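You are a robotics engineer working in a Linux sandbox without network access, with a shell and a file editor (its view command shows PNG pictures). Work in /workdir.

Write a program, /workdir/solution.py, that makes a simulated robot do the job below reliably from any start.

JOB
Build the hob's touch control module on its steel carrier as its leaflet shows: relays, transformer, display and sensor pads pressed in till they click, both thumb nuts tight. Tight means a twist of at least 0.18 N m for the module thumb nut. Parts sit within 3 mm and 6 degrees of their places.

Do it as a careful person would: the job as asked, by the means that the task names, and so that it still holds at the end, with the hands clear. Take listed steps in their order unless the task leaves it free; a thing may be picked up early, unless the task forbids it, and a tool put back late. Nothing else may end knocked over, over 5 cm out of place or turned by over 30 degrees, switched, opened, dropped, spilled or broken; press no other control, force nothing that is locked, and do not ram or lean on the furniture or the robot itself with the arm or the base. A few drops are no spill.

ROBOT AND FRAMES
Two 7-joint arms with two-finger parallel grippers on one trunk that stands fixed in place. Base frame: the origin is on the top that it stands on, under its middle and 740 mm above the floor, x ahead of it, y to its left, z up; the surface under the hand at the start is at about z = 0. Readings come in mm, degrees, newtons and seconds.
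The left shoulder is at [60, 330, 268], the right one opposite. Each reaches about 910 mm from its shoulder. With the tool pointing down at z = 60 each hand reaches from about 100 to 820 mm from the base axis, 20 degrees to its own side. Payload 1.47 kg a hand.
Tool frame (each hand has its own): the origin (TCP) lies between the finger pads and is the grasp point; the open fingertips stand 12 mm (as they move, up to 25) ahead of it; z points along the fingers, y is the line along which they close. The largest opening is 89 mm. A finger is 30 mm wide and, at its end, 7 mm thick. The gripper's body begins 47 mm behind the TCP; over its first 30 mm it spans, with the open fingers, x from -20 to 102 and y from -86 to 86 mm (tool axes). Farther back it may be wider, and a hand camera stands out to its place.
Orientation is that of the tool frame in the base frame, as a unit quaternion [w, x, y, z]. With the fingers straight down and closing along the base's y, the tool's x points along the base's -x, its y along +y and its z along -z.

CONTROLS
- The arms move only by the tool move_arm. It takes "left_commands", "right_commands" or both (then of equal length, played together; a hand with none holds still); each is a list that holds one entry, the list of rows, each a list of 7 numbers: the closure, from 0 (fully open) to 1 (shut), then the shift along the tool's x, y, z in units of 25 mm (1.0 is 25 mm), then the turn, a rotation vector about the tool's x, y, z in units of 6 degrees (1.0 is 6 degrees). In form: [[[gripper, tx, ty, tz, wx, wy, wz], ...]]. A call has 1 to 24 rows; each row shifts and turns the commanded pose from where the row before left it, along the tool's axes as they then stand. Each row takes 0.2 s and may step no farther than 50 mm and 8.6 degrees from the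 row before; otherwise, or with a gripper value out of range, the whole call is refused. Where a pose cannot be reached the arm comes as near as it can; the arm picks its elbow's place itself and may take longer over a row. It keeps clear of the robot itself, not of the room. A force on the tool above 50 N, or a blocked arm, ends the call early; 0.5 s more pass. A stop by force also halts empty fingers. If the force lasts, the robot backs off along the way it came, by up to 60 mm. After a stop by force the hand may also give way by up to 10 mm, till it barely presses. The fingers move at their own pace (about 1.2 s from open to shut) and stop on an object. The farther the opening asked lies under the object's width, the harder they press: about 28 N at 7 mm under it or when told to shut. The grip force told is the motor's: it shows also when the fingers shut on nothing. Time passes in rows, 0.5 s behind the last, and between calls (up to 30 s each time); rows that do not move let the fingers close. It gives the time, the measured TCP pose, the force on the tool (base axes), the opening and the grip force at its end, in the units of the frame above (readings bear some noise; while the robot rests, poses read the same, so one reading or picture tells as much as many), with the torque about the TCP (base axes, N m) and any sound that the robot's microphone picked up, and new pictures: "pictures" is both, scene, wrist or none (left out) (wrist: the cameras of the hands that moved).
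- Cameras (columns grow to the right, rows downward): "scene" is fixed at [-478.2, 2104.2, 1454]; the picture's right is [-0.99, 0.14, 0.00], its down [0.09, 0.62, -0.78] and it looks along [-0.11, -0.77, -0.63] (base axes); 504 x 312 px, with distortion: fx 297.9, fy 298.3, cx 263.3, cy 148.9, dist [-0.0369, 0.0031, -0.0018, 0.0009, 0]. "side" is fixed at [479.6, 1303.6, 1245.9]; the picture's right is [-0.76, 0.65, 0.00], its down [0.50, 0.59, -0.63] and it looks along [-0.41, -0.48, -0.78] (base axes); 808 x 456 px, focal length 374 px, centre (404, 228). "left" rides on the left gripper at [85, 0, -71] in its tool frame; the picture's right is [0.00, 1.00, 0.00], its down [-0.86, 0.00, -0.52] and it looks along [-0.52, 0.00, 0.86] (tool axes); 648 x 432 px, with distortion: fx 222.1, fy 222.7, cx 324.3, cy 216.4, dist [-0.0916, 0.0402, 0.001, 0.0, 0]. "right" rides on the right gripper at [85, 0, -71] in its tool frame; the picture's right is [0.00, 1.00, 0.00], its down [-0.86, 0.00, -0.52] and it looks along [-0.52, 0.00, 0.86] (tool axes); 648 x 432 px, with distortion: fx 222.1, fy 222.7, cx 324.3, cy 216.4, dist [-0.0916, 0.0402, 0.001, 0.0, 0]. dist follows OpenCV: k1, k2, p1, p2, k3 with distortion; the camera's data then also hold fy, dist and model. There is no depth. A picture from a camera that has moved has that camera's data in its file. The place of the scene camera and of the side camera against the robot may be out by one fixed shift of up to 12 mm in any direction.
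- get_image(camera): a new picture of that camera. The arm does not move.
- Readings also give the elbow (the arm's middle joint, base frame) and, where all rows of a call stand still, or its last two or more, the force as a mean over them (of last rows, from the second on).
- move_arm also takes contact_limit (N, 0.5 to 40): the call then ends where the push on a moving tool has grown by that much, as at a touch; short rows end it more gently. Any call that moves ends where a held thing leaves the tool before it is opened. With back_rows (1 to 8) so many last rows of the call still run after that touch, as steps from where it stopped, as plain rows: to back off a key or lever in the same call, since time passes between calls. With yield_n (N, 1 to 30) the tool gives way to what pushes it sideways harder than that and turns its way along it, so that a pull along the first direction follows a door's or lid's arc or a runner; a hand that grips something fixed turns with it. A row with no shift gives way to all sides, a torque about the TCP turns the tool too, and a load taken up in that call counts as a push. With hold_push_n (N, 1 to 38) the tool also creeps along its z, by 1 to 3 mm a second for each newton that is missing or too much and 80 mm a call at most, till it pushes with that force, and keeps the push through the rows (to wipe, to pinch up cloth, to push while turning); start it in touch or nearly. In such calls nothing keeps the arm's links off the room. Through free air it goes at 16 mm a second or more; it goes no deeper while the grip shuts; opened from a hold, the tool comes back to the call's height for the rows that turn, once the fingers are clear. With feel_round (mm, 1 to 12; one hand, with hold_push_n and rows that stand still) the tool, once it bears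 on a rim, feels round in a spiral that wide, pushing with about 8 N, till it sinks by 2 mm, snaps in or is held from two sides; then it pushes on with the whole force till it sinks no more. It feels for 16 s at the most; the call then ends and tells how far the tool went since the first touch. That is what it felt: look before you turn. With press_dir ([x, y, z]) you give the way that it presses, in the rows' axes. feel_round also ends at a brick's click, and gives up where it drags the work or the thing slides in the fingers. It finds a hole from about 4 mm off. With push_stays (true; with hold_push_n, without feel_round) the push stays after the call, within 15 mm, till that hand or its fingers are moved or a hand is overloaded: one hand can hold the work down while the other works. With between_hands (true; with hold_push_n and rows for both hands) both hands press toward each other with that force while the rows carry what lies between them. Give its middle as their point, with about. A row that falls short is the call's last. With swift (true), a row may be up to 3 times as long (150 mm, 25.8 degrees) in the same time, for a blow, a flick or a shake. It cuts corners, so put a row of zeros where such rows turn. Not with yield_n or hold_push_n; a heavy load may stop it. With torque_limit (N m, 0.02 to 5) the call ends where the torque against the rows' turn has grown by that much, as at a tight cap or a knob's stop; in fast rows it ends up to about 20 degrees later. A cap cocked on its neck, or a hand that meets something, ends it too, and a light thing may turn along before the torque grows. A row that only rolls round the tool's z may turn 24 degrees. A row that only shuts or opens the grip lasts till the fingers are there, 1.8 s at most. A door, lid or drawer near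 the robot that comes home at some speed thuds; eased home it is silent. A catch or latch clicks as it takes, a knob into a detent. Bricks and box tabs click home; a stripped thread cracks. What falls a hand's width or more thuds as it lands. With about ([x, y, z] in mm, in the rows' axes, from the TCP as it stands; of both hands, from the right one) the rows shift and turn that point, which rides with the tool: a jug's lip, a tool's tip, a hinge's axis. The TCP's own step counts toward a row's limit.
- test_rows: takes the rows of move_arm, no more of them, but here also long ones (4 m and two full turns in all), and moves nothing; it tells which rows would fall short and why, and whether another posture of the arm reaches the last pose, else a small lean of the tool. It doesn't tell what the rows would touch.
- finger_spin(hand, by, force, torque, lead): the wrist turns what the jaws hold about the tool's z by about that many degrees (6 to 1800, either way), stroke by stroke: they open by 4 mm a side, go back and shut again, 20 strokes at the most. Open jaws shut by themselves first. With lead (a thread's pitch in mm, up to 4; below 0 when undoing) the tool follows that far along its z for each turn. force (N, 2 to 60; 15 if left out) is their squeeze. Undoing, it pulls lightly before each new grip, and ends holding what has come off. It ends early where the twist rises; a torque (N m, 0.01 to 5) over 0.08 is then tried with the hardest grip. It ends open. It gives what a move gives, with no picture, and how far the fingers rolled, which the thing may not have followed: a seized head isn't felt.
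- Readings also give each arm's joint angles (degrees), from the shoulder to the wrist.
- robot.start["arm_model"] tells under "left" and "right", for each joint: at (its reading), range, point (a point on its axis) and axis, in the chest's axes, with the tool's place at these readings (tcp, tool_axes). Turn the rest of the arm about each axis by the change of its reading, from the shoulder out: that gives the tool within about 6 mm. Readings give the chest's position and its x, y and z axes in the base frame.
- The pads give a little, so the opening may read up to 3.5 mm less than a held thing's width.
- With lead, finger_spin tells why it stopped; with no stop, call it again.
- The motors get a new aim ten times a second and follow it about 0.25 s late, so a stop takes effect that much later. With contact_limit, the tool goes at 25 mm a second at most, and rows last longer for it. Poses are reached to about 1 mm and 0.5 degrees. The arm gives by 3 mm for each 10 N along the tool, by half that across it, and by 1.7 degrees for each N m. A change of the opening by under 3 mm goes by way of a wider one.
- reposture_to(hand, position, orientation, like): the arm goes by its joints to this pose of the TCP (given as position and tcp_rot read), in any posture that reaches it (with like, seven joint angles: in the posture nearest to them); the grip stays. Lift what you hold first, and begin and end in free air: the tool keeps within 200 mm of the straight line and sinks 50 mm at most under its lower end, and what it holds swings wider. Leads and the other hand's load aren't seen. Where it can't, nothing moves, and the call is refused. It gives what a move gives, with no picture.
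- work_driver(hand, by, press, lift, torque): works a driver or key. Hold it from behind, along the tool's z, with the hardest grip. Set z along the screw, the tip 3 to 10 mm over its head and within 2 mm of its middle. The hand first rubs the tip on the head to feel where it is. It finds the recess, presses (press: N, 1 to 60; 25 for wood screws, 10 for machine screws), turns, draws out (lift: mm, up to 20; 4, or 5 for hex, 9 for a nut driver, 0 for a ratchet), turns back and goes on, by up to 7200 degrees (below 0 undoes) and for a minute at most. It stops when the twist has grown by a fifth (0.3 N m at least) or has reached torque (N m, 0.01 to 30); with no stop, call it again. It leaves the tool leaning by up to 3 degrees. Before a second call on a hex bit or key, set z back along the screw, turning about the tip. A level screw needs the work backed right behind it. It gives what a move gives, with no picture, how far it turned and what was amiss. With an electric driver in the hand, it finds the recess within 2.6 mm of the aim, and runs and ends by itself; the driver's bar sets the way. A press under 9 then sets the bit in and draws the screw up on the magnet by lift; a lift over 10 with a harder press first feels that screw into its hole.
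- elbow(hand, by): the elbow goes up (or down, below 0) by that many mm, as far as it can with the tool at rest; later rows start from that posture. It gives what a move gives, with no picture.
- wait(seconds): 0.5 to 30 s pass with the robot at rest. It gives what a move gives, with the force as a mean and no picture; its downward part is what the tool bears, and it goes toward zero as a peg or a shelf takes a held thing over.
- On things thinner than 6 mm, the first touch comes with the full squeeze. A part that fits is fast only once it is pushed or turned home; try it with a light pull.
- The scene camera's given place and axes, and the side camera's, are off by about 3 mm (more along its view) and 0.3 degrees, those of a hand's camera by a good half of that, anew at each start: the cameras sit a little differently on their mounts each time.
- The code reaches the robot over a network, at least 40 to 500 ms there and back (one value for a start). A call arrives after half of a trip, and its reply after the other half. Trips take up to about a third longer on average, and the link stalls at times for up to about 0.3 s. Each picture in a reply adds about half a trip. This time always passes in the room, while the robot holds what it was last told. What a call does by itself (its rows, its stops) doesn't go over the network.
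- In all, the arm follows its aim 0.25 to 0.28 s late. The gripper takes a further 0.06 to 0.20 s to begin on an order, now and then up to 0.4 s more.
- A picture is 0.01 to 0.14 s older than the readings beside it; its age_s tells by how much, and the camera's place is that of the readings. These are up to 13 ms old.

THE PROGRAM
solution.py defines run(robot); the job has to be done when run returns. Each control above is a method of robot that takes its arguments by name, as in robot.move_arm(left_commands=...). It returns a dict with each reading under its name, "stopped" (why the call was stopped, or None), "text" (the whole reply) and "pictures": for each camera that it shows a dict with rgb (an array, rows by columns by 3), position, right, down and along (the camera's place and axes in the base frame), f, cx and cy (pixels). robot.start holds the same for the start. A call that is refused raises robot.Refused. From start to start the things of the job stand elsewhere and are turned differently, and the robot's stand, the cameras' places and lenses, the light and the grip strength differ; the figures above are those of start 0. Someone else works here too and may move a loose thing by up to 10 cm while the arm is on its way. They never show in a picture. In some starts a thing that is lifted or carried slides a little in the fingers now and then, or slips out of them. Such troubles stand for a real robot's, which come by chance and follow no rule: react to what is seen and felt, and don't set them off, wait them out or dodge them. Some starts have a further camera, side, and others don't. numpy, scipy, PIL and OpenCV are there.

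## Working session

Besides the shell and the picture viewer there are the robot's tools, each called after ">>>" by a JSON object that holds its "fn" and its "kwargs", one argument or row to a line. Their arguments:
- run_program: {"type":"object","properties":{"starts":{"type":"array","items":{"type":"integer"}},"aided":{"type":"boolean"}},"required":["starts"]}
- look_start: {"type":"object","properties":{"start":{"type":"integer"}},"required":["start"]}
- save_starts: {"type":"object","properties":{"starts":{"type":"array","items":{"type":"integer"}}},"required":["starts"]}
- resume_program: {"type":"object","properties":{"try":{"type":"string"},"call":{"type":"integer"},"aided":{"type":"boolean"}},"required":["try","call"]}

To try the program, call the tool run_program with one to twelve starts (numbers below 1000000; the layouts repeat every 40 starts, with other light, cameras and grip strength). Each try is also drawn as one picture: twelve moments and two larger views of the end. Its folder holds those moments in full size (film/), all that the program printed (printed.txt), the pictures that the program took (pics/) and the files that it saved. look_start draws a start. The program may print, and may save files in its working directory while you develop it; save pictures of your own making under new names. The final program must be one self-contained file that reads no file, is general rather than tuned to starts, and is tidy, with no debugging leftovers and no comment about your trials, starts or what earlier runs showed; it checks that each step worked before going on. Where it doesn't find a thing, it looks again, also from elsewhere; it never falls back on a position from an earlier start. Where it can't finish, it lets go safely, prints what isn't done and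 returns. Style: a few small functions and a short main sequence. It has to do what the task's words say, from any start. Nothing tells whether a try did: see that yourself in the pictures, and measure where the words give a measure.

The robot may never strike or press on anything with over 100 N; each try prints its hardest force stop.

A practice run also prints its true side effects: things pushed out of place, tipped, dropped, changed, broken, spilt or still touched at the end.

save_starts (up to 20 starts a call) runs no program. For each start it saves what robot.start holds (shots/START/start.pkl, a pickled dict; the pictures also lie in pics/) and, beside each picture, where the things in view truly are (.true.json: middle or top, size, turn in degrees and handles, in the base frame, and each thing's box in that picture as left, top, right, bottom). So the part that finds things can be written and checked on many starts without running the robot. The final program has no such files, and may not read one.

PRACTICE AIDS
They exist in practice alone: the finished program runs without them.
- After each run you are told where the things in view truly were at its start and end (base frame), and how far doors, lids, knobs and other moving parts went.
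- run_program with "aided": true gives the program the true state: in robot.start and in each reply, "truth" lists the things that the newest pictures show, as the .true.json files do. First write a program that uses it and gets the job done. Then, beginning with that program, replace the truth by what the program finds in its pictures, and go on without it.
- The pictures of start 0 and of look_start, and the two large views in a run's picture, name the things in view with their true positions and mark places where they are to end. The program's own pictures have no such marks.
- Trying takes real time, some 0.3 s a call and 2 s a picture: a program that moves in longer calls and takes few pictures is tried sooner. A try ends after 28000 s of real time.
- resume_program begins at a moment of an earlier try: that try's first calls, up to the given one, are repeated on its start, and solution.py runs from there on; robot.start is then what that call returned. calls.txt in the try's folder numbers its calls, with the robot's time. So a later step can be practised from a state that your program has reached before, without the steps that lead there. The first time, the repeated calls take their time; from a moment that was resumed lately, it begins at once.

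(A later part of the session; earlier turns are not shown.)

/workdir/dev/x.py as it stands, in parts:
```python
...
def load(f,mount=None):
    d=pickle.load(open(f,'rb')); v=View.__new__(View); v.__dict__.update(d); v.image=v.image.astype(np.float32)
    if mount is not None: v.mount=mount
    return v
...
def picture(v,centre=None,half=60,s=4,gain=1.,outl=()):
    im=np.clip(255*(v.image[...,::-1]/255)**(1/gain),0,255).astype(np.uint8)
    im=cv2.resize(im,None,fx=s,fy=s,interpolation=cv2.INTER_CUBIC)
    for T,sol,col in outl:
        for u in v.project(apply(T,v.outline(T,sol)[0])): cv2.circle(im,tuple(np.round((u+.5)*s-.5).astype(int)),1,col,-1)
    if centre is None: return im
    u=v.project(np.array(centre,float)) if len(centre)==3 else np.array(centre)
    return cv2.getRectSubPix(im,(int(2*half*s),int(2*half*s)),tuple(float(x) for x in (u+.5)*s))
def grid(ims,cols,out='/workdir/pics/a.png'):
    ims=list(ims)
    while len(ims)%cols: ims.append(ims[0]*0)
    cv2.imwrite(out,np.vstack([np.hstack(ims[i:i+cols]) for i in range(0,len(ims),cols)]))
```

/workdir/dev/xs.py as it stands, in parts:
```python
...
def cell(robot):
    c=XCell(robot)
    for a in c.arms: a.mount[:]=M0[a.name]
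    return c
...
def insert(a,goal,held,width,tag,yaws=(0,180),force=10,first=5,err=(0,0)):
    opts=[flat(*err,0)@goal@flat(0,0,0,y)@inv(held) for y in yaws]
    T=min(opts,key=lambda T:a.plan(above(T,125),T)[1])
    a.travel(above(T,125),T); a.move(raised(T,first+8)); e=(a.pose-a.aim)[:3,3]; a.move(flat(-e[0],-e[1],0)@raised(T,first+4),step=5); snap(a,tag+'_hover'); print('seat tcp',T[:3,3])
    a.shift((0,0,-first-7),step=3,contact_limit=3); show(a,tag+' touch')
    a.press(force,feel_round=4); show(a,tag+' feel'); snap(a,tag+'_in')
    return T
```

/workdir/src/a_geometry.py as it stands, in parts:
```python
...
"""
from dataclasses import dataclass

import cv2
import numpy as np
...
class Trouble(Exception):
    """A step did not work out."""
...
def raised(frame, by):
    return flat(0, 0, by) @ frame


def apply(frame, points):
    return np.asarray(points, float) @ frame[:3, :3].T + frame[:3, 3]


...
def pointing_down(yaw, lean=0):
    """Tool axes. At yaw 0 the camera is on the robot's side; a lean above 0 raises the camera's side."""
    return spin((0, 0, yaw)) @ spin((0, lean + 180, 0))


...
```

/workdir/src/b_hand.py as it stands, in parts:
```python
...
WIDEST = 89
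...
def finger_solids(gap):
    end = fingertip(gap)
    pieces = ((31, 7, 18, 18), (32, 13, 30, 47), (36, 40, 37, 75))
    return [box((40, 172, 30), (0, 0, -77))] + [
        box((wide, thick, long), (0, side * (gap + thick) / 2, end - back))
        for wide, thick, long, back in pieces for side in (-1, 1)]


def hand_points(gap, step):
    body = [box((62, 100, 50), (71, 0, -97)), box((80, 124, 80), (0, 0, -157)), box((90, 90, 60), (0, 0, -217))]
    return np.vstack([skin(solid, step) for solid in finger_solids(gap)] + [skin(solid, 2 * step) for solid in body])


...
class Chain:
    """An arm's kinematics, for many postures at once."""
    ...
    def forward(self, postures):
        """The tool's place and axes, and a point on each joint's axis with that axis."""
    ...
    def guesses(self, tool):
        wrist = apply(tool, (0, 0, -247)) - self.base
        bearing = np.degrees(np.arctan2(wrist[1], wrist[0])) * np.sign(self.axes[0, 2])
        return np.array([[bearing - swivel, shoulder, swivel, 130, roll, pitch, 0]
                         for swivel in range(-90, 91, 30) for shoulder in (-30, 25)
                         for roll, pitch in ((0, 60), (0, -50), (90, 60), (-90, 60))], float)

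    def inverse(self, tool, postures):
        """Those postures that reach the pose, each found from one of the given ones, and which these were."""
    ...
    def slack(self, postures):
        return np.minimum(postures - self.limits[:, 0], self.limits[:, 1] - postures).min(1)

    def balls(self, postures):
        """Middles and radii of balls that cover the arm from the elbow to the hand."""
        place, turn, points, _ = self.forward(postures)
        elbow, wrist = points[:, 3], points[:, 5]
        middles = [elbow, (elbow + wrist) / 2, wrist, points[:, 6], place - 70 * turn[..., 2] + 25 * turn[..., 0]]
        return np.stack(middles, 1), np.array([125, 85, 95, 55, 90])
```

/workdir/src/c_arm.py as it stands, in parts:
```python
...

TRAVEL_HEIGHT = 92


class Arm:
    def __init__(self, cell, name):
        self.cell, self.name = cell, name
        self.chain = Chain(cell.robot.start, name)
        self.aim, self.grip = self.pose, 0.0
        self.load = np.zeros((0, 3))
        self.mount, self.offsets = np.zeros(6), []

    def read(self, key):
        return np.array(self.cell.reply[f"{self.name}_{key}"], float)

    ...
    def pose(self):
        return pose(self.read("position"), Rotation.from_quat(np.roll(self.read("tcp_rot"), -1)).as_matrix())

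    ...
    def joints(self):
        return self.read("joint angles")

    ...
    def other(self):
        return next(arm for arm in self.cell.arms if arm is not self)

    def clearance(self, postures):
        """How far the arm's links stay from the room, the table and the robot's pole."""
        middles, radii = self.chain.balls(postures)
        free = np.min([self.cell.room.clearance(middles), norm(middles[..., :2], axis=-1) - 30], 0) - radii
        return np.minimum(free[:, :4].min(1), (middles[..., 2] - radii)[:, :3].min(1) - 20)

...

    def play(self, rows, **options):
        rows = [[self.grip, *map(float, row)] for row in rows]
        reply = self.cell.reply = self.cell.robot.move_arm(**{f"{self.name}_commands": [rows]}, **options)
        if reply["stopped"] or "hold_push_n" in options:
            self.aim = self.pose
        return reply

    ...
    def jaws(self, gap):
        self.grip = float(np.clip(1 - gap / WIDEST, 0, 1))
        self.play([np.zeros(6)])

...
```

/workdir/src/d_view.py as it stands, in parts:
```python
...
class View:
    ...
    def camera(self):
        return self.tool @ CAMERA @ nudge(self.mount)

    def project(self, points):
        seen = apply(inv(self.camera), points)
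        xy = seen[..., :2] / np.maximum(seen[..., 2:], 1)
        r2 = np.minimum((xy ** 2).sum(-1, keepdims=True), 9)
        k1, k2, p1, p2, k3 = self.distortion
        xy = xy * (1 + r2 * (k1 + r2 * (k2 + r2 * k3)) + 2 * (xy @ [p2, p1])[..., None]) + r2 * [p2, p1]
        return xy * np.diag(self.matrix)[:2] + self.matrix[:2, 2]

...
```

>>> {"fn": "run_program", "kwargs": {
  "starts": [0],
  "aided": true
}}

```text
start 0: the program ran to its end; ended at 34 s after 27 calls; force stops 0; side effects: none; picture: runs/022_start0/film.png
truly, at the start (base frame, mm): module carrier middle [366.0, 106.0, 37.0], turned 164.0 degrees; brown power board middle [319.0, 430.0, 28.0], turned -89.0 degrees; green touch board middle [429.0, 432.0, 29.0], turned -89.0 degrees; white spacer middle [347.0, 254.0, 15.0], turned 169.0 degrees; white spacer middle [302.0, -295.0, 15.0], turned 32.0 degrees; blue relay middle [179.0, -171.0, 10.0], turned -115.0 degrees; blue relay middle [440.0, -340.0, 10.0], turned -56.0 degrees; blue relay middle [223.0, -17.0, 8.0], turned -161.0 degrees; small transformer middle [308.0, -40.0, 21.0], turned 69.0 degrees; digit display middle [277.0, -128.0, 16.0], turned -79.0 degrees; sensor pad middle [188.0, 4.0, 8.0], turned -71.0 degrees; sensor pad middle [459.0, -202.0, 8.0], turned -55.0 degrees; sensor pad middle [485.0, -36.0, 8.0], turned 101.0 degrees; module thumb nut middle [457.0, -91.0, 8.0], turned 168.0 degrees; module thumb nut middle [376.0, -21.0, 7.0], turned 13.0 degrees; leaflet middle [625.0, -267.0, 133.0], turned -90.0 degrees
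truly, at the end (base frame, mm): module carrier middle [366.0, 106.0, 37.0], turned 164.0 degrees; brown power board middle [319.0, 430.0, 28.0], turned -89.0 degrees; green touch board middle [429.0, 432.0, 29.0], turned -89.0 degrees; white spacer middle [302.0, -295.0, 15.0], turned 32.0 degrees; blue relay middle [179.0, -171.0, 10.0], turned -115.0 degrees; blue relay middle [440.0, -340.0, 10.0], turned -56.0 degrees; blue relay middle [223.0, -17.0, 8.0], turned -161.0 degrees; blue relay middle [150.0, -53.0, 10.0], turned -71.0 degrees; small transformer middle [308.0, -40.0, 21.0], turned 69.0 degrees; digit display middle [277.0, -128.0, 16.0], turned -79.0 degrees; sensor pad middle [459.0, -202.0, 8.0], turned -55.0 degrees; sensor pad middle [485.0, -36.0, 8.0], turned 101.0 degrees; module thumb nut middle [457.0, -91.0, 8.0], turned 168.0 degrees; module thumb nut middle [376.0, -21.0, 7.0], turned 13.0 degrees; kit board with a blue mat middle [334.0, -160.0, 11.0], turned -90.0 degrees; leaflet middle [625.0, -267.0, 133.0], turned -90.0 degrees
the left arm found no way to [127. -39. 286.]
```

```bash
cd /workdir; python - <<'E'
import sys; sys.path.insert(0,'dev')
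from xs import *
ims=[]
for n in range(4):
    v=load(f'runs/022_start0/arm{n}.pk'); q,P=pickle.load(open(f'runs/022_start0/q{n}.pk','rb')); print(q,P[:3,3],v.camera[:3,3])
    body=[box((62, 100, 50), (71, 0, -97)), box((80, 124, 80), (0, 0, -157)), box((90, 90, 60), (0, 0, -217))]
    im=picture(v,s=2.4,gain=1.2,outl=[(P,[b],(0,0,255)) for b in body+finger_solids(40)[:1]])
    ims.append(im[:800,400:1180])
grid(ims,2)
E
```

```text
[ 10.3 -26.4  22.5 150.4  12.1  54.8  23.8] [ 330.6 -150.1  169.5] [329.89 198.88 299.44]
[  4.9 -27.6  27.8 150.3  15.3  55.4 111.2] [ 330.2 -149.9  169.6] [329.9  198.88 299.44]
[  8.7 -26.8  24.2 150.4  13.   55.  -67. ] [ 329.9 -149.7  170.1] [329.9  198.88 299.44]
[ -3.2 -32.2   2.  112.7   1.   99.5  -1.4] [ 349.7 -330.2  429.8] [ 418.92 -130.25  379.68]
```

View /workdir/pics/a.png

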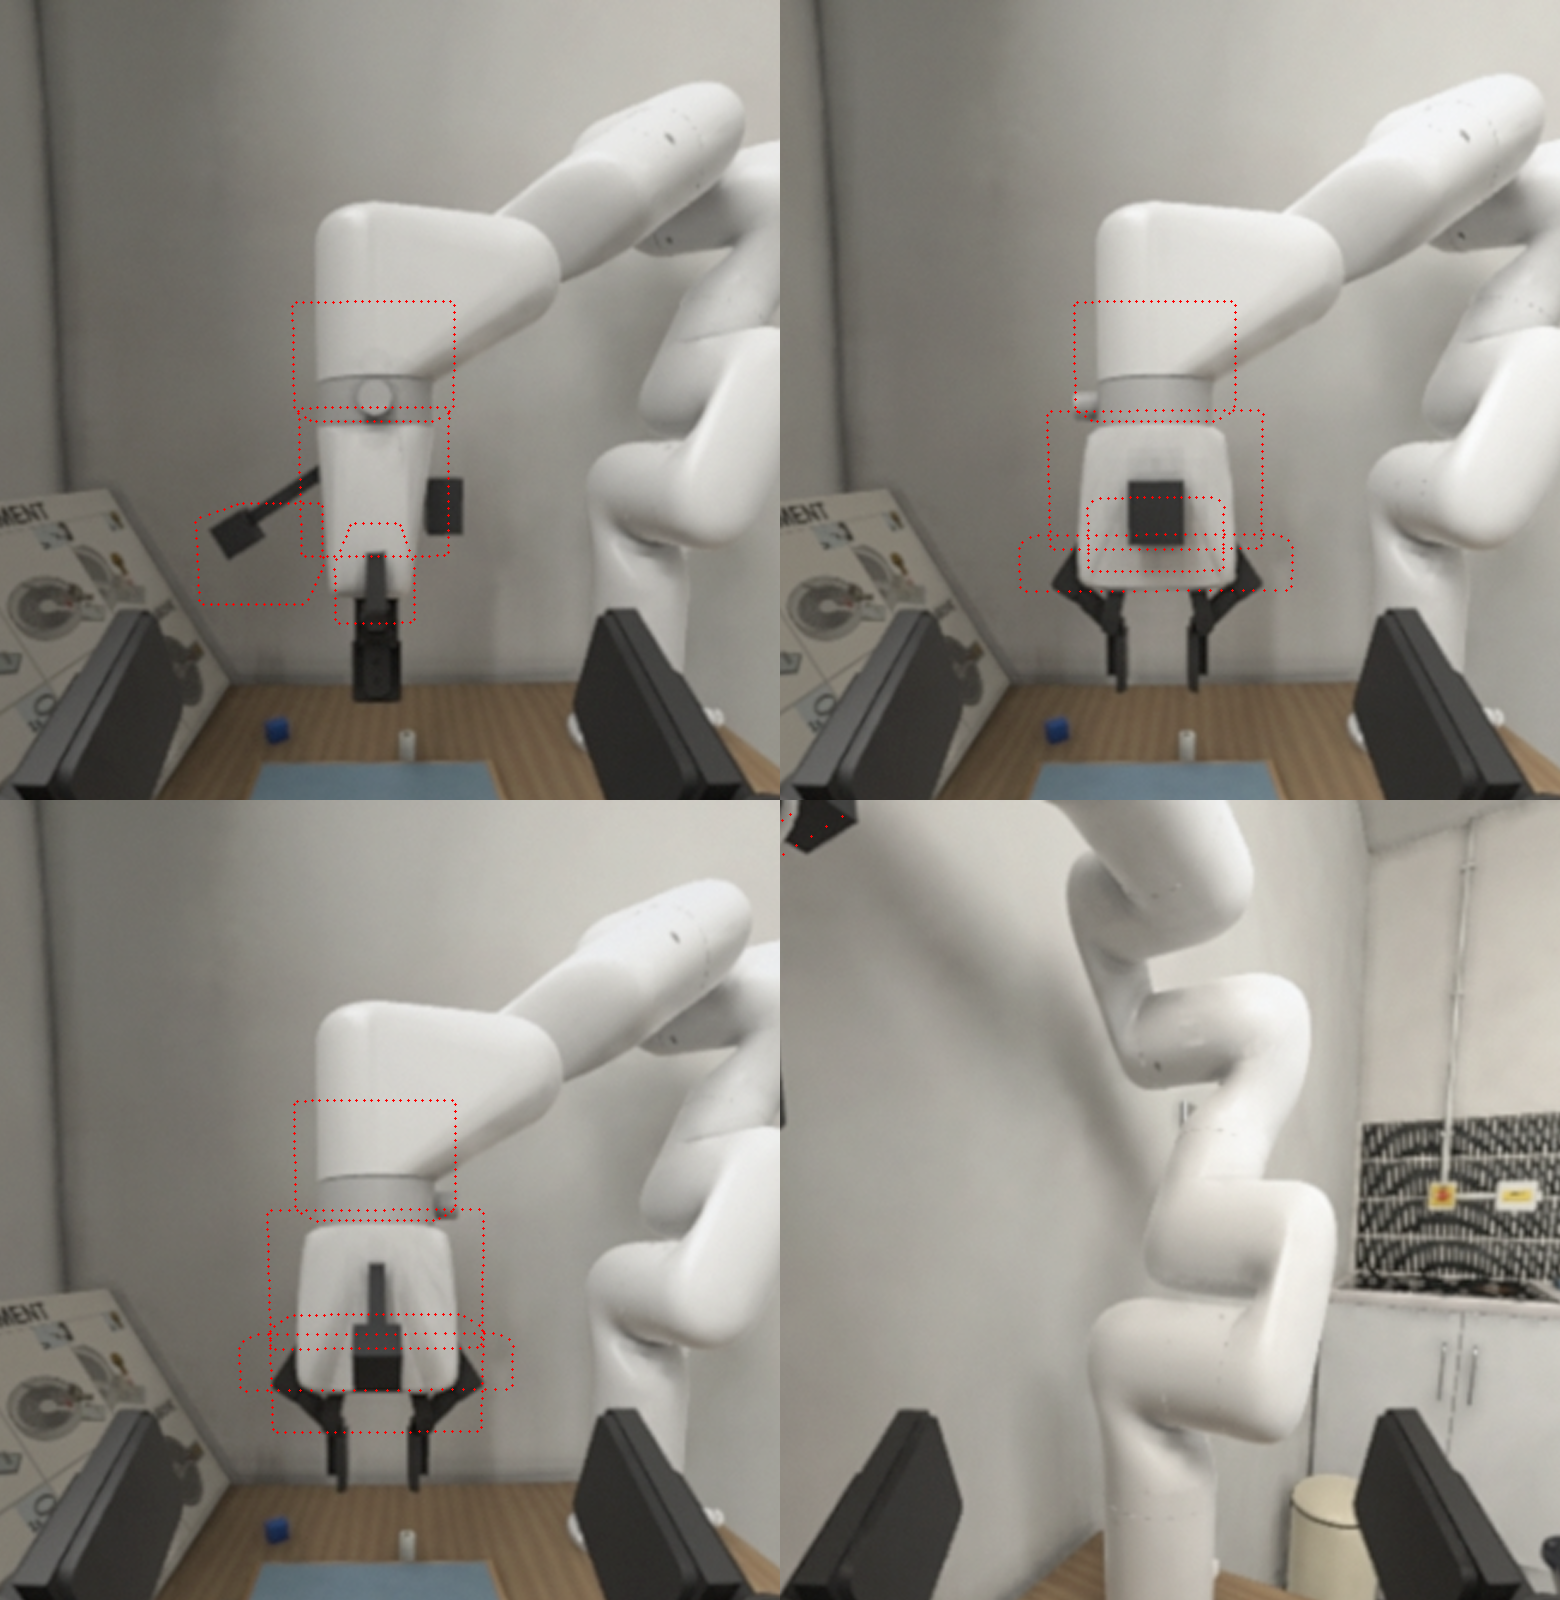

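```bash
cd /workdir; python - <<'E'
s=open('/workdir/src/b_hand.py').read()
a=s.index("    def balls(self")
s=s[:a]+'''    def balls(self, postures, gap):
        """Middles and radii of balls that cover the arm, three to a rod, from the column out to the knuckles."""
        place, turn, points, axes = self.forward(postures)
        shoulder, top, elbow, wrist, flange = (points[:, joint] for joint in (1, 2, 3, 5, 6))
        x, y, z = turn.transpose(2, 0, 1)
        up, plate, across = (top - shoulder) * .43, axes[:, 1] * 85, y * (20 + gap / 4)
        forearm = wrist - axes[:, 4] * 230 * np.sign(((wrist - elbow) * axes[:, 4]).sum(1, keepdims=True))
        rods = ((shoulder * (1, 1, .15), shoulder * (1, 1, .75), 48), (shoulder, shoulder + plate, 52),
                (shoulder + plate, shoulder + plate + up, 46), (shoulder + up, top, 52),
                (elbow + axes[:, 3] * 62, elbow - axes[:, 3] * 55, 48), (elbow - axes[:, 3] * 60, forearm, 50),
                (forearm, wrist - axes[:, 5] * 45, 48), (wrist + axes[:, 5] * 20, flange - z * 97, 44),
                (flange - z * 50, place - z * 105, 50), (place - z * 85 + x * 88, place - z * 105 + x * 40, 22),
                (place - z * 70 + across, place - z * 70 - across, 42))
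        middles = [a + share * (b - a) for a, b, _ in rods for share in (0, .5, 1)]
        return np.stack(middles, 1), np.repeat([radius for *_, radius in rods], 3)


'''
s=s.replace("body = [box((62, 100, 50), (71, 0, -97)), box((80, 124, 80), (0, 0, -157)), box((90, 90, 60), (0, 0, -217))]",
"body = [box((40, 30, 40), (88, 0, -104)), box((76, 104, 95), (0, 0, -155)), box((24, 36, 38), (-44, 0, -121)),\n            box((80, 80, 130), (0, 0, -285))]")
s=s.replace("return [box((40, 172, 30), (0, 0, -77))] + [","return [box((40, 120 + gap * .6, 35), (0, 0, -82))] + [")
open('/workdir/src/b_hand.py','w').write(s)
E
python - <<'E'
import sys; sys.path.insert(0,'/workdir/dev')
from xs import *
st=pickle.load(open('shots/0/start.pkl','rb')); ch={h:Chain(st,h) for h in ('left','right')}
def circles(im,v,h,q,gap,s):
    m,r=ch[h].balls(np.array(q,float)[None],gap)
    cam=v.camera[:3,3]
    for c,rad in zip(m[0],r):
        d=c-cam; D=norm(d); d/=D; a=np.cross(d,(0.1,0.2,1)); a/=norm(a); b=np.cross(d,a); t=np.linspace(0,6.3,40)[:,None]
        if apply(inv(v.camera),c)[2]<rad+20: continue
        u=v.project(c+rad/np.sqrt(1-(rad/D)**2)*(a*np.cos(t)+b*np.sin(t)))
        cv2.polylines(im,[np.round((u+.5)*s).astype(np.int32)],True,(0,0,255),1)
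ims=[]
for n in (0,1,3):
    v=load(f'runs/022_start0/arm{n}.pk'); q,P=pickle.load(open(f'runs/022_start0/q{n}.pk','rb'))
    im=picture(v,s=2.4,gain=1.0); circles(im,v,'right',q,40,2.4); ims.append(im[:800,400:1180] if n==3 else im[:800,520:1300])
v=load('runs/021_start0/b.pk'); im=picture(v,s=2.4); circles(im,v,'left',[-72.4,-32.2,-1.7,112.8,-0.9,99.5,1.2],89,2.4); ims.append(im[:800,-780:])
grid(ims,2)
E
```

```text
(no output)
```

View /workdir/pics/a.png

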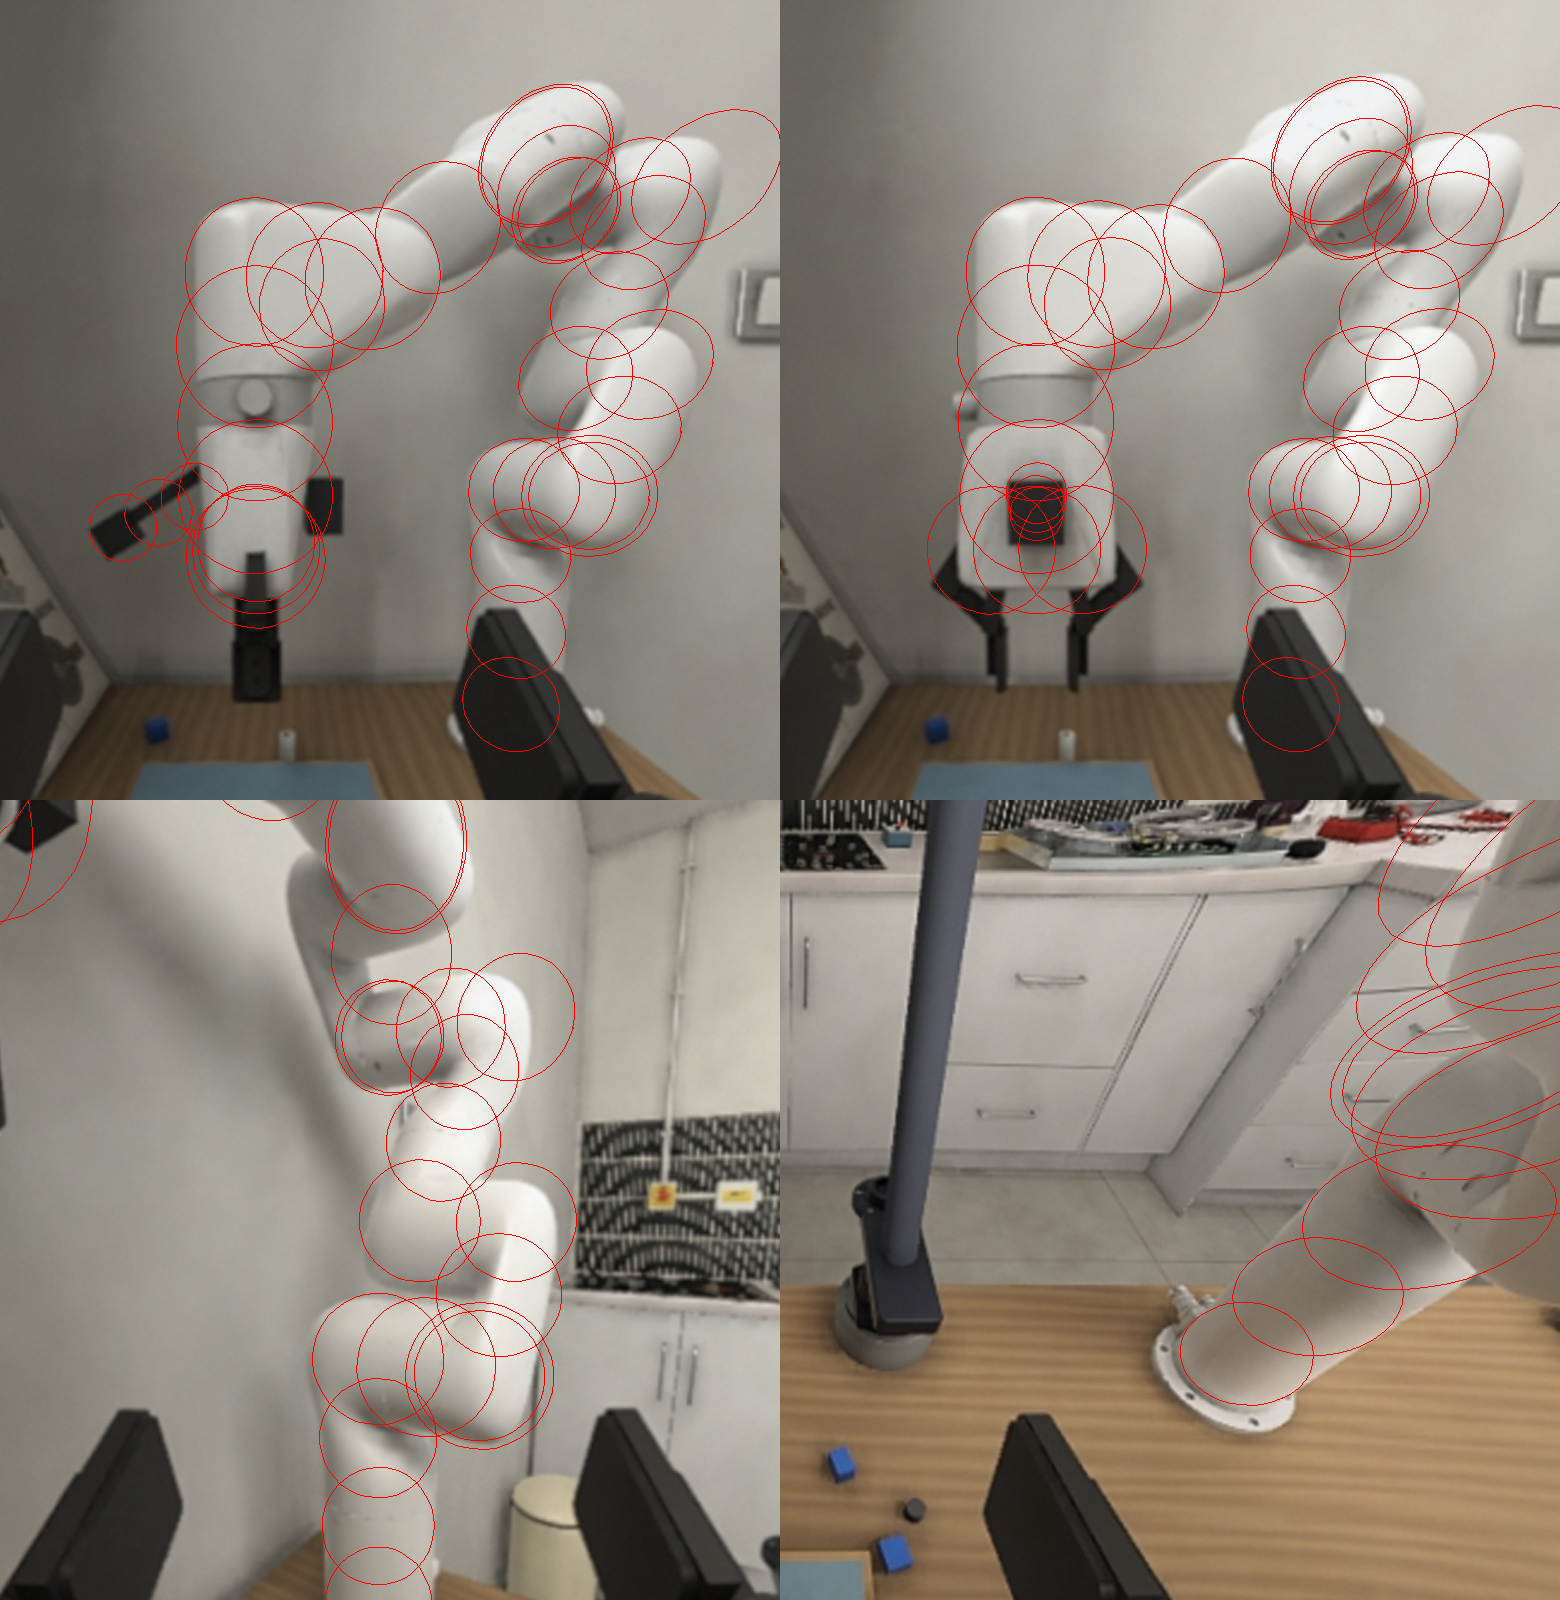

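```bash
cd /workdir; python - <<'E'
s=open('/workdir/src/b_hand.py').read()
s=s.replace('''wrist - axes[:, 4] * 230 *''','''wrist - axes[:, 4] * 190 *''')
s=s.replace('''(elbow + axes[:, 3] * 62, elbow - axes[:, 3] * 55, 48), (elbow - axes[:, 3] * 60, forearm, 50),
                (forearm, wrist - axes[:, 5] * 45, 48),''','''(elbow + axes[:, 3] * 20, elbow - axes[:, 3] * 65, 50), (elbow - axes[:, 3] * 65, forearm - axes[:, 3] * 65, 50),
                (forearm, wrist - axes[:, 5] * 45, 52),''')
open('/workdir/src/b_hand.py','w').write(s)
s=open('/workdir/src/c_arm.py').read()
a=s.index("    def clearance"); b=s.index("    def play")
s=s[:a]+'''    def clearance(self, postures, other_posture):
        """How far the arm stays from the room and from the robot itself."""
        middles, radii = self.chain.balls(postures, self.gap)
        others = np.broadcast_to(self.other.chain.balls(other_posture[None], WIDEST)[0], middles.shape)

        def apart(mine, theirs, among):
            gaps = norm(middles[:, mine, None] - among[:, None, theirs], axis=-1) - radii[mine, None] - radii[theirs]
            return gaps.min((1, 2))

        room = np.minimum((self.cell.room.clearance(middles) - radii)[:, 6:].min(1) - 8,
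                          (middles[..., 2] - radii)[:, 12:22].min(1) - 80)
        pole = (norm(middles[..., :2], axis=-1) - radii).min(1) - 22
        return room, np.min([pole, apart(np.s_[12:], np.s_[:], others), apart(np.s_[20:], np.s_[:12], middles)], 0)

    def plan(self, *tools):
        """Postures for the first pose from which the others can be reached too, with their costs, the best first."""
        postures, good = self.chain.inverse(tools[0], np.vstack([self.chain.guesses(tools[0]), self.joints]))
        first = postures = (postures[good] + 180) % 360 - 180
        strain = np.zeros(len(first))
        for tool in tools:
            if len(first) == 0:
                return []
            postures, reached = self.chain.inverse(tool, postures)
            (room, body), slack = self.clearance(postures, self.other.rest), self.chain.slack(postures)
            elbow = self.chain.forward(postures)[2][:, 3, 2]
            strain = np.maximum(strain, np.maximum(0, 40 - room) / 10 + np.maximum(0, 35 - body) / 8
                                + np.maximum(0, 25 - slack) / 5 + np.maximum(0, 32 - np.abs(postures[:, 5])) / 10
                                + (600 - elbow) / 100 + np.abs(postures[:, 4]) / 100 + np.abs(postures[:, 2]) / 200)
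            good = reached & (room > 0) & (body > 0) & (slack > 4)
            first, postures, strain = first[good], postures[good], strain[good]
        return sorted(zip(strain + np.abs(first - self.joints).sum(1) / 500, first), key=lambda plan: plan[0])

    def cost(self, *tools):
        return min((cost for cost, _ in self.plan(*tools)), default=np.inf)

    def margins(self, postures):
        """By how much the arm, the hand and its load keep clear of everything, each with its margin taken off."""
        place, turn = self.chain.forward(postures)[:2]
        hand = place[:, None] + np.vstack([hand_points(self.gap, 100), self.load]) @ turn.transpose(0, 2, 1)
        room, body = self.clearance(postures, self.other.joints)
        return np.stack([room - 10, body - 15, self.cell.room.clearance(hand).min(1) - 20,
                         hand[..., 2].min(1) - TRAVEL_HEIGHT], 1)

    def ways(self, end):
        """Series of postures that lead to the given one through free air, the direct one first."""
        start, chance = self.joints, np.random.default_rng(0)
        least = np.minimum(self.margins(np.array([start, end])).min(0) - 2, 0)
        for spread in np.linspace(0, 40, 300):
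            between = start + (end - start) * chance.uniform(.2, .8) + chance.normal(size=7) * spread
            way = [start, between, end] if spread else [start, end]
            postures = np.vstack([np.linspace(a, b, 25) for a, b in zip(way, way[1:])])
            if self.chain.slack(between[None])[0] > 3 and all(
                    (self.margins(some) >= least).all() for some in (postures[4::8], postures)):
                yield way

    def legs(self, start, end):
        """Cuts a move of the joints into legs on which the tool keeps near the straight line."""
        places = self.chain.forward(np.linspace(start, end, 15))[0]
        bulge = norm(places - np.linspace(places[0], places[-1], 15), axis=1).max()
        if bulge < 130 and places[:, 2].min() > min(places[0, 2], places[-1, 2]) - 30:
            return [end]
        return self.legs(start, (start + end) / 2) + self.legs((start + end) / 2, end)

    def reposture(self, posture):
        place, turn = (values[0] for values in self.chain.forward(posture[None])[:2])
        self.cell.reply = self.cell.robot.reposture_to(
            hand=self.name, position=place.tolist(), like=posture.tolist(),
            orientation=np.roll(Rotation.from_matrix(turn).as_quat(), 1).tolist())
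        self.aim = self.pose if self.cell.reply["stopped"] else pose(place, turn)
        if self.cell.reply["stopped"]:
            raise Trouble(f"the {self.name} arm was stopped on its way")

    def swing(self, posture):
        """Goes to a posture by the joints. Tells whether there was a way."""
        for attempt in range(2):
            way = next(islice(self.ways(posture), attempt, None), None)
            try:
                for start, end in zip(way or (), (way or ())[1:]):
                    for leg in self.legs(start, end):
                        self.reposture(leg)
                return way is not None
            except self.cell.robot.Refused:
                continue
        return False

    def park(self):
        if np.abs(self.joints - self.rest).max() > 10 and not self.swing(self.rest):
            raise Trouble(f"the {self.name} arm found no way to its rest")

    def travel(self, tool, *then):
        """Goes to a pose in free air, in a posture that also suits the poses that are to follow."""
        self.other.park()
        tried = []
        for _, posture in self.plan(tool, *then):
            if len(tried) < 4 and all(np.abs(posture - other).max() > 20 for other in tried):
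                if self.swing(posture):
                    return
                tried.append(posture)
        raise Trouble(f"the {self.name} arm cannot get to {tool[:3, 3].round()}")

'''+s[b:]
s=s.replace('''TRAVEL_HEIGHT = 92
''','''TRAVEL_HEIGHT = 92
RESTS = {"left": (-80, -10, 10, 75, 0, 90, 0), "right": (80, -5, -70, 50, 0, 90, 0)}
''').replace('''        self.aim, self.grip = self.pose, 0.0
''','''        self.rest, self.aim, self.grip = np.array(RESTS[name], float), self.pose, 0.0
''')
open('/workdir/src/c_arm.py','w').write(s)
s=open('/workdir/src/a_geometry.py').read()
s=s.replace("from dataclasses import dataclass\n","from dataclasses import dataclass\nfrom itertools import islice\n")
open('/workdir/src/a_geometry.py','w').write(s)
E
sed -i 's/a.plan(above(T,125),T)\[1\]/a.cost(above(T,125),T)/' dev/xs.py
python - <<'E'
import sys; sys.path.insert(0,'/workdir/dev')
from xs import *
class Rb: start=pickle.load(open('shots/0/start.pkl','rb'))
c=cell(Rb); L,R=c.arms
for a in c.arms:
    p,T,P,A=a.chain.forward(a.rest[None]); print(a.name,p,T[0,:,2],P[0,[3,5]],a.clearance(a.rest[None],a.other.rest))
    t=time.time(); w=next(a.ways(a.rest)); print(len(w),len(a.legs(w[0],w[-1])),time.time()-t)
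Lq=np.array([-70,-9.5,-1.7,98.8,-0.3,90.8,3.2])
for q,res in (([43,46,59,86,139,-71,18],'ref'),([14,47,81,109,-50,71,-158],'ok'),([21,52,77,97,-53,75,-161],'ref'),([29,57,73,84,-55,79,-165],'ref'),([3,42,89,122,-47,66,-155],'ok'),([5,42,89,122,-47,66,-153],'ok'),([15,24,77,122,151,-56,18],'ok'),([44,11,42,121,171,-52,1],'ok'),([-23,-38,76,137,-137,-62,-65],'ok'),([-5,-37,63,145,-142,-60,-60],'ref'),([5,-45,58,151,-138,-64,-58],'ref'),([5,47,125,154,138,-65,72],'ref')):
    print(res,R.clearance(np.array([q],float),Lq))
t=time.time(); print(R.plan(pose((160,130,150),pointing_down(90)))[:2],time.time()-t)
E
```

```text
left [[222.58 752.5  587.7 ]] [ 0.12  0.4  -0.91] [[ 68.91 328.47 565.5 ]
 [169.42 588.   779.68]] (array([366.3]), array([210.56]))
2 2 0.02030348777770996
right [[ 527.87 -284.04  712.99]] [ 0.64  0.18 -0.74] [[ 107.16 -346.04  561.41]
 [ 312.22 -333.37  846.2 ]] (array([20.25]), array([242.13]))
3 1 0.06739211082458496
ref (array([161.81]), array([26.73]))
ok (array([122.27]), array([70.79]))
ref (array([135.57]), array([50.56]))
ref (array([151.22]), array([42.66]))
ok (array([104.39]), array([87.96]))
ok (array([107.33]), array([76.46]))
ok (array([113.25]), array([13.02]))
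ok (array([116.7]), array([2.58]))
ok (array([130.3]), array([35.]))
ref (array([106.6]), array([-0.16]))
ref (array([81.92]), array([-24.05]))
ref (array([108.01]), array([-24.32]))
[(np.float64(3.654739018478381), array([138.02,  11.81, -62.35, 123.49,  13.36,  51.74, 157.81])), (np.float64(4.051416894259843), array([128.26,   9.01, -51.91, 123.65,   9.11,  51.12, 160.95]))] 0.0283048152923584
```

```bash
cd /workdir; cat > solution.py <<'E'
import sys,re; sys.path.insert(0,'/workdir/dev')
from xs import *
def run(robot):
    c=cell(robot); L,R=c.arms
    def probe(a,base,bearing,z,yaw,lean=0,r0=290):
        u=np.array([np.cos(np.radians(bearing)),np.sin(np.radians(bearing)),0]); Rt=pointing_down(yaw,lean)
        T0=pose(base+u*r0+(0,0,z),Rt)
        try: a.travel(raised(T0,150-z),T0)
        except Trouble as e: print(e); return
        rows=[[.6,*(Rt.T@(0,0,z-150)/25),0,0,0]]+[[.6,*(Rt.T@(-u*10)/25),0,0,0]]*23
        t=robot.test_rows(**{a.name+'_commands':[rows]})['text']
        m=re.search(r'\(row (\d+): (.*?); short by ([\d.]+) mm and ([\d.]+)',t)
        if not m: print(a.name,base,bearing,z,yaw,t[:80]); return
        r=r0-10*(int(m[1])-1)+float(m[3]); T=pose(base+u*r+(0,0,z),Rt)
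        q,ok=a.chain.inverse(T,a.joints[None]); 
        print(a.name,base[:2],'bearing',bearing,'z',z,'yaw',yaw,lean,'-> r',r,m[2][:45],m[4],'model',a.clearance(q,a.other.joints)[1],q[0].round(),t[t.find('degrees;'):][9:70])
    for a in c.arms: a.jaws(36)
    lb,rb=np.array([60,330,0.]),np.array([60,-330,0.])
    for z in (30,100):
        for bearing,yaw in ((-60,120),(-60,30),(-90,90)): probe(R,lb,bearing,z,yaw+(0 if bearing==-60 else 20))
    for z in (30,100):
        for bearing,yaw in ((-60,120),(-60,30),(-20,160)): probe(L,lb,bearing,z,yaw)
    for bearing,yaw,lean in ((60,240,0),(0,180,0),(0,270,0),(0,180,-20),(60,240,-20)): probe(L,rb,bearing,30,yaw,lean)
    for bearing,yaw,lean in ((60,240,0),(0,180,0),(0,90,0),(0,180,-20),(60,240,-20),(30,50,60)): probe(R,rb,bearing,30,yaw,lean,250)
E
```

```text
(no output)
```

>>> {"fn": "run_program", "kwargs": {
  "starts": [0],
  "aided": true
}}

```text
start 0: the program ran to its end; ended at 89 s after 47 calls; force stops 0; side effects: none; picture: runs/023_start0/film.png
truly, at the start (base frame, mm): module carrier middle [366.0, 106.0, 37.0], turned 164.0 degrees; brown power board middle [319.0, 430.0, 28.0], turned -89.0 degrees; green touch board middle [429.0, 432.0, 29.0], turned -89.0 degrees; white spacer middle [347.0, 254.0, 15.0], turned 169.0 degrees; white spacer middle [302.0, -295.0, 15.0], turned 32.0 degrees; blue relay middle [179.0, -171.0, 10.0], turned -115.0 degrees; blue relay middle [440.0, -340.0, 10.0], turned -56.0 degrees; blue relay middle [223.0, -17.0, 8.0], turned -161.0 degrees; small transformer middle [308.0, -40.0, 21.0], turned 69.0 degrees; digit display middle [277.0, -128.0, 16.0], turned -79.0 degrees; sensor pad middle [188.0, 4.0, 8.0], turned -71.0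 degrees; sensor pad middle [459.0, -202.0, 8.0], turned -55.0 degrees; sensor pad middle [485.0, -36.0, 8.0], turned 101.0 degrees; module thumb nut middle [457.0, -91.0, 8.0], turned 168.0 degrees; module thumb nut middle [376.0, -21.0, 7.0], turned 13.0 degrees; leaflet middle [625.0, -267.0, 133.0], turned -90.0 degrees
truly, at the end (base frame, mm): module carrier middle [366.0, 106.0, 37.0], turned 164.0 degrees; brown power board middle [319.0, 430.0, 28.0], turned -89.0 degrees; green touch board middle [429.0, 432.0, 29.0], turned -89.0 degrees; white spacer middle [347.0, 254.0, 15.0], turned 169.0 degrees; white spacer middle [302.0, -295.0, 15.0], turned 32.0 degrees; blue relay middle [179.0, -171.0, 10.0], turned -115.0 degrees; blue relay middle [440.0, -340.0, 10.0], turned -56.0 degrees; blue relay middle [223.0, -17.0, 8.0], turned -161.0 degrees; blue relay middle [150.0, -53.0, 10.0], turned -71.0 degrees; small transformer middle [308.0, -40.0, 21.0], turned 69.0 degrees; digit display middle [277.0, -128.0, 16.0], turned -79.0 degrees; sensor pad middle [188.0, 4.0, 8.0], turned -71.0 degrees; sensor pad middle [459.0, -202.0, 8.0], turned -55.0 degrees; sensor pad middle [485.0, -36.0, 8.0], turned 101.0 degrees; module thumb nut middle [457.0, -91.0, 8.0], turned 168.0 degrees; module thumb nut middle [376.0, -21.0, 7.0], turned 13.0 degrees
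160 0 -> r 195.0 the arm would meet the robot's body 0.0 model [29.5] [-17. -44.  61. 180.  61.  44. -36.] no clear posture reaches the last pose from here)
left [ 60. 330.] bearing -60 z 100 yaw 120 0 -> r 139.0 joint 2, 4 at its end (1 is at the shoulder) 0.0 model [6.65] [ 59. -85.   1. 188.   1.  78.  -1.] no clear posture reaches the last pose from here)
left [ 60. 330.] bearing -60 z 100 yaw 30 0 -> r 139.0 joint 2, 4 at its end (1 is at the shoulder) 0.0 model [6.5] [ 60. -85.  -0. 188.  -0.  78. -90.] no clear posture reaches the last pose from here)
left [ 60. 330.] bearing -20 z 100 yaw 160 0 -> r 139.0 joint 2, 4 at its end (1 is at the shoulder) 0.0 model [6.84] [ 20. -85.   1. 188.   1.  78.  -0.] no clear posture reaches the last pose from here)
left [  60. -330.] bearing 60 z 30 yaw 240 0 -> r 120.0 the arm would meet the other arm 0.0 model [8.03] [ 66.  34.  20. 107. -16.  42. 155.] no clear posture reaches the last pose from here)
the left arm cannot get to [ 350. -330.  150.]
the left arm cannot get to [ 350. -330.  150.]
the left arm cannot get to [ 350. -330.  150.]
left [  60. -330.] bearing 60 z 30 yaw 240 -20 -> r 92.0 the arm would meet the robot's body 0.0 model [-42.94] [ 87.  31.  -3. 115.  37.  21. 112.] no clear posture reaches the last pose from here)
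right [  60. -330.] bearing 60 z 30 yaw 240 0 -> r 188.0 the arm would meet the robot's body 0.0 model [-12.07] [ 34. -39.  47. 182.  50.  38. -28.] no clear posture reaches the last pose from here)
right [  60. -330.] bearing 0 z 30 yaw 180 0 -> r 180.0 joint 4 at its end (1 is at the shoulder) 0.0 model [-9.45] [-16. -39.  35. 185.  39.  35. -21.] no clear posture reaches the last pose from here)
right [  60. -330.] bearing 0 z 30 yaw 90 0 -> r 180.0 joint 4 at its end (1 is at the shoulder) 0.0 model [-8.96] [-15. -39.  33. 185.  37.  35.  70.] no clear posture reaches the last pose from here)
right [  60. -330.] bearing 0 z 30 yaw 180 -20 -> r 99.0 the arm would meet the robot's body 0.0 model [8.93] [-11. -40.  19. 185.  16.  55. -10.] no clear posture reaches the last pose from here)
right [  60. -330.] bearing 60 z 30 yaw 240 -20 -> r 91.0 the arm would meet the robot's body 0.0 model [-2.93] [ 44. -45.  30. 186.  26.  59. -15.] no clear posture reaches the last pose from here)
right [  60. -330.] bearing 30 z 30 yaw 50 60 -> r 114.0 the arm would meet the robot's body 0.0 model [74.8] [104.  30. -55. 150.  15.  75. 156.] no clear posture reaches the last pose from here)
```

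```bash
cd /workdir; d=$(ls -d runs/* | tail -1); echo $d; cat $d/printed.txt | cut -c1-260 | head -12
```

```text
runs/023_start0
right [ 60. 330.] bearing -60 z 30 yaw 120 0 -> r 121.0 the arm would meet the other arm 0.0 model [23.95] [ 71.  33.  14. 107. -12.  41. 152.] no clear posture reaches the last pose from here)
right [ 60. 330.] bearing -60 z 30 yaw 30 0 -> r 146.0 the arm would meet the robot's body 0.0 model [28.76] [  67.   30.   16.  112.  -13.   39. -119.] no clear posture reaches the last pose from here)
the right arm cannot get to [ 60.  40. 150.]
right [ 60. 330.] bearing -60 z 100 yaw 120 0 -> r 161.0 the arm would meet the other arm 0.0 model [55.73] [ 58.  22.  24. 113. -12.  47. 149.] no clear posture reaches the last pose from here)
right [ 60. 330.] bearing -60 z 100 yaw 30 0 -> r 161.0 the arm would meet the other arm 0.0 model [45.53] [  58.   22.   25.  113.  -12.   47. -120.] no clear posture reaches the last pose from here)
the right arm cannot get to [ 60.  40. 150.]
left [ 60. 330.] bearing -60 z 30 yaw 120 0 -> r 195.0 the arm would meet the robot's body 0.0 model [28.74] [ 24. -42.  59. 180.  59.  43. -35.] no clear posture reaches the last pose from here)
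left [ 60. 330.] bearing -60 z 30 yaw 30 0 -> r 195.0 the arm would meet the robot's body 0.0 model [28.37] [  25.  -42.   58.  180.   58.   42. -125.] no clear posture reaches the last pose from here)
left [ 60. 330.] bearing -20 z 30 yaw 160 0 -> r 195.0 the arm would meet the robot's body 0.0 model [29.5] [-17. -44.  61. 180.  61.  44. -36.] no clear posture reaches the last pose from here)
left [ 60. 330.] bearing -60 z 100 yaw 120 0 -> r 139.0 joint 2, 4 at its end (1 is at the shoulder) 0.0 model [6.65] [ 59. -85.   1. 188.   1.  78.  -1.] no clear posture reaches the last pose from here)
left [ 60. 330.] bearing -60 z 100 yaw 30 0 -> r 139.0 joint 2, 4 at its end (1 is at the shoulder) 0.0 model [6.5] [ 60. -85.  -0. 188.  -0.  78. -90.] no clear posture reaches the last pose from here)
left [ 60. 330.] bearing -20 z 100 yaw 160 0 -> r 139.0 joint 2, 4 at its end (1 is at the shoulder) 0.0 model [6.84] [ 20. -85.   1. 188.   1.  78.  -0.] no clear posture reaches the last pose from here)
```

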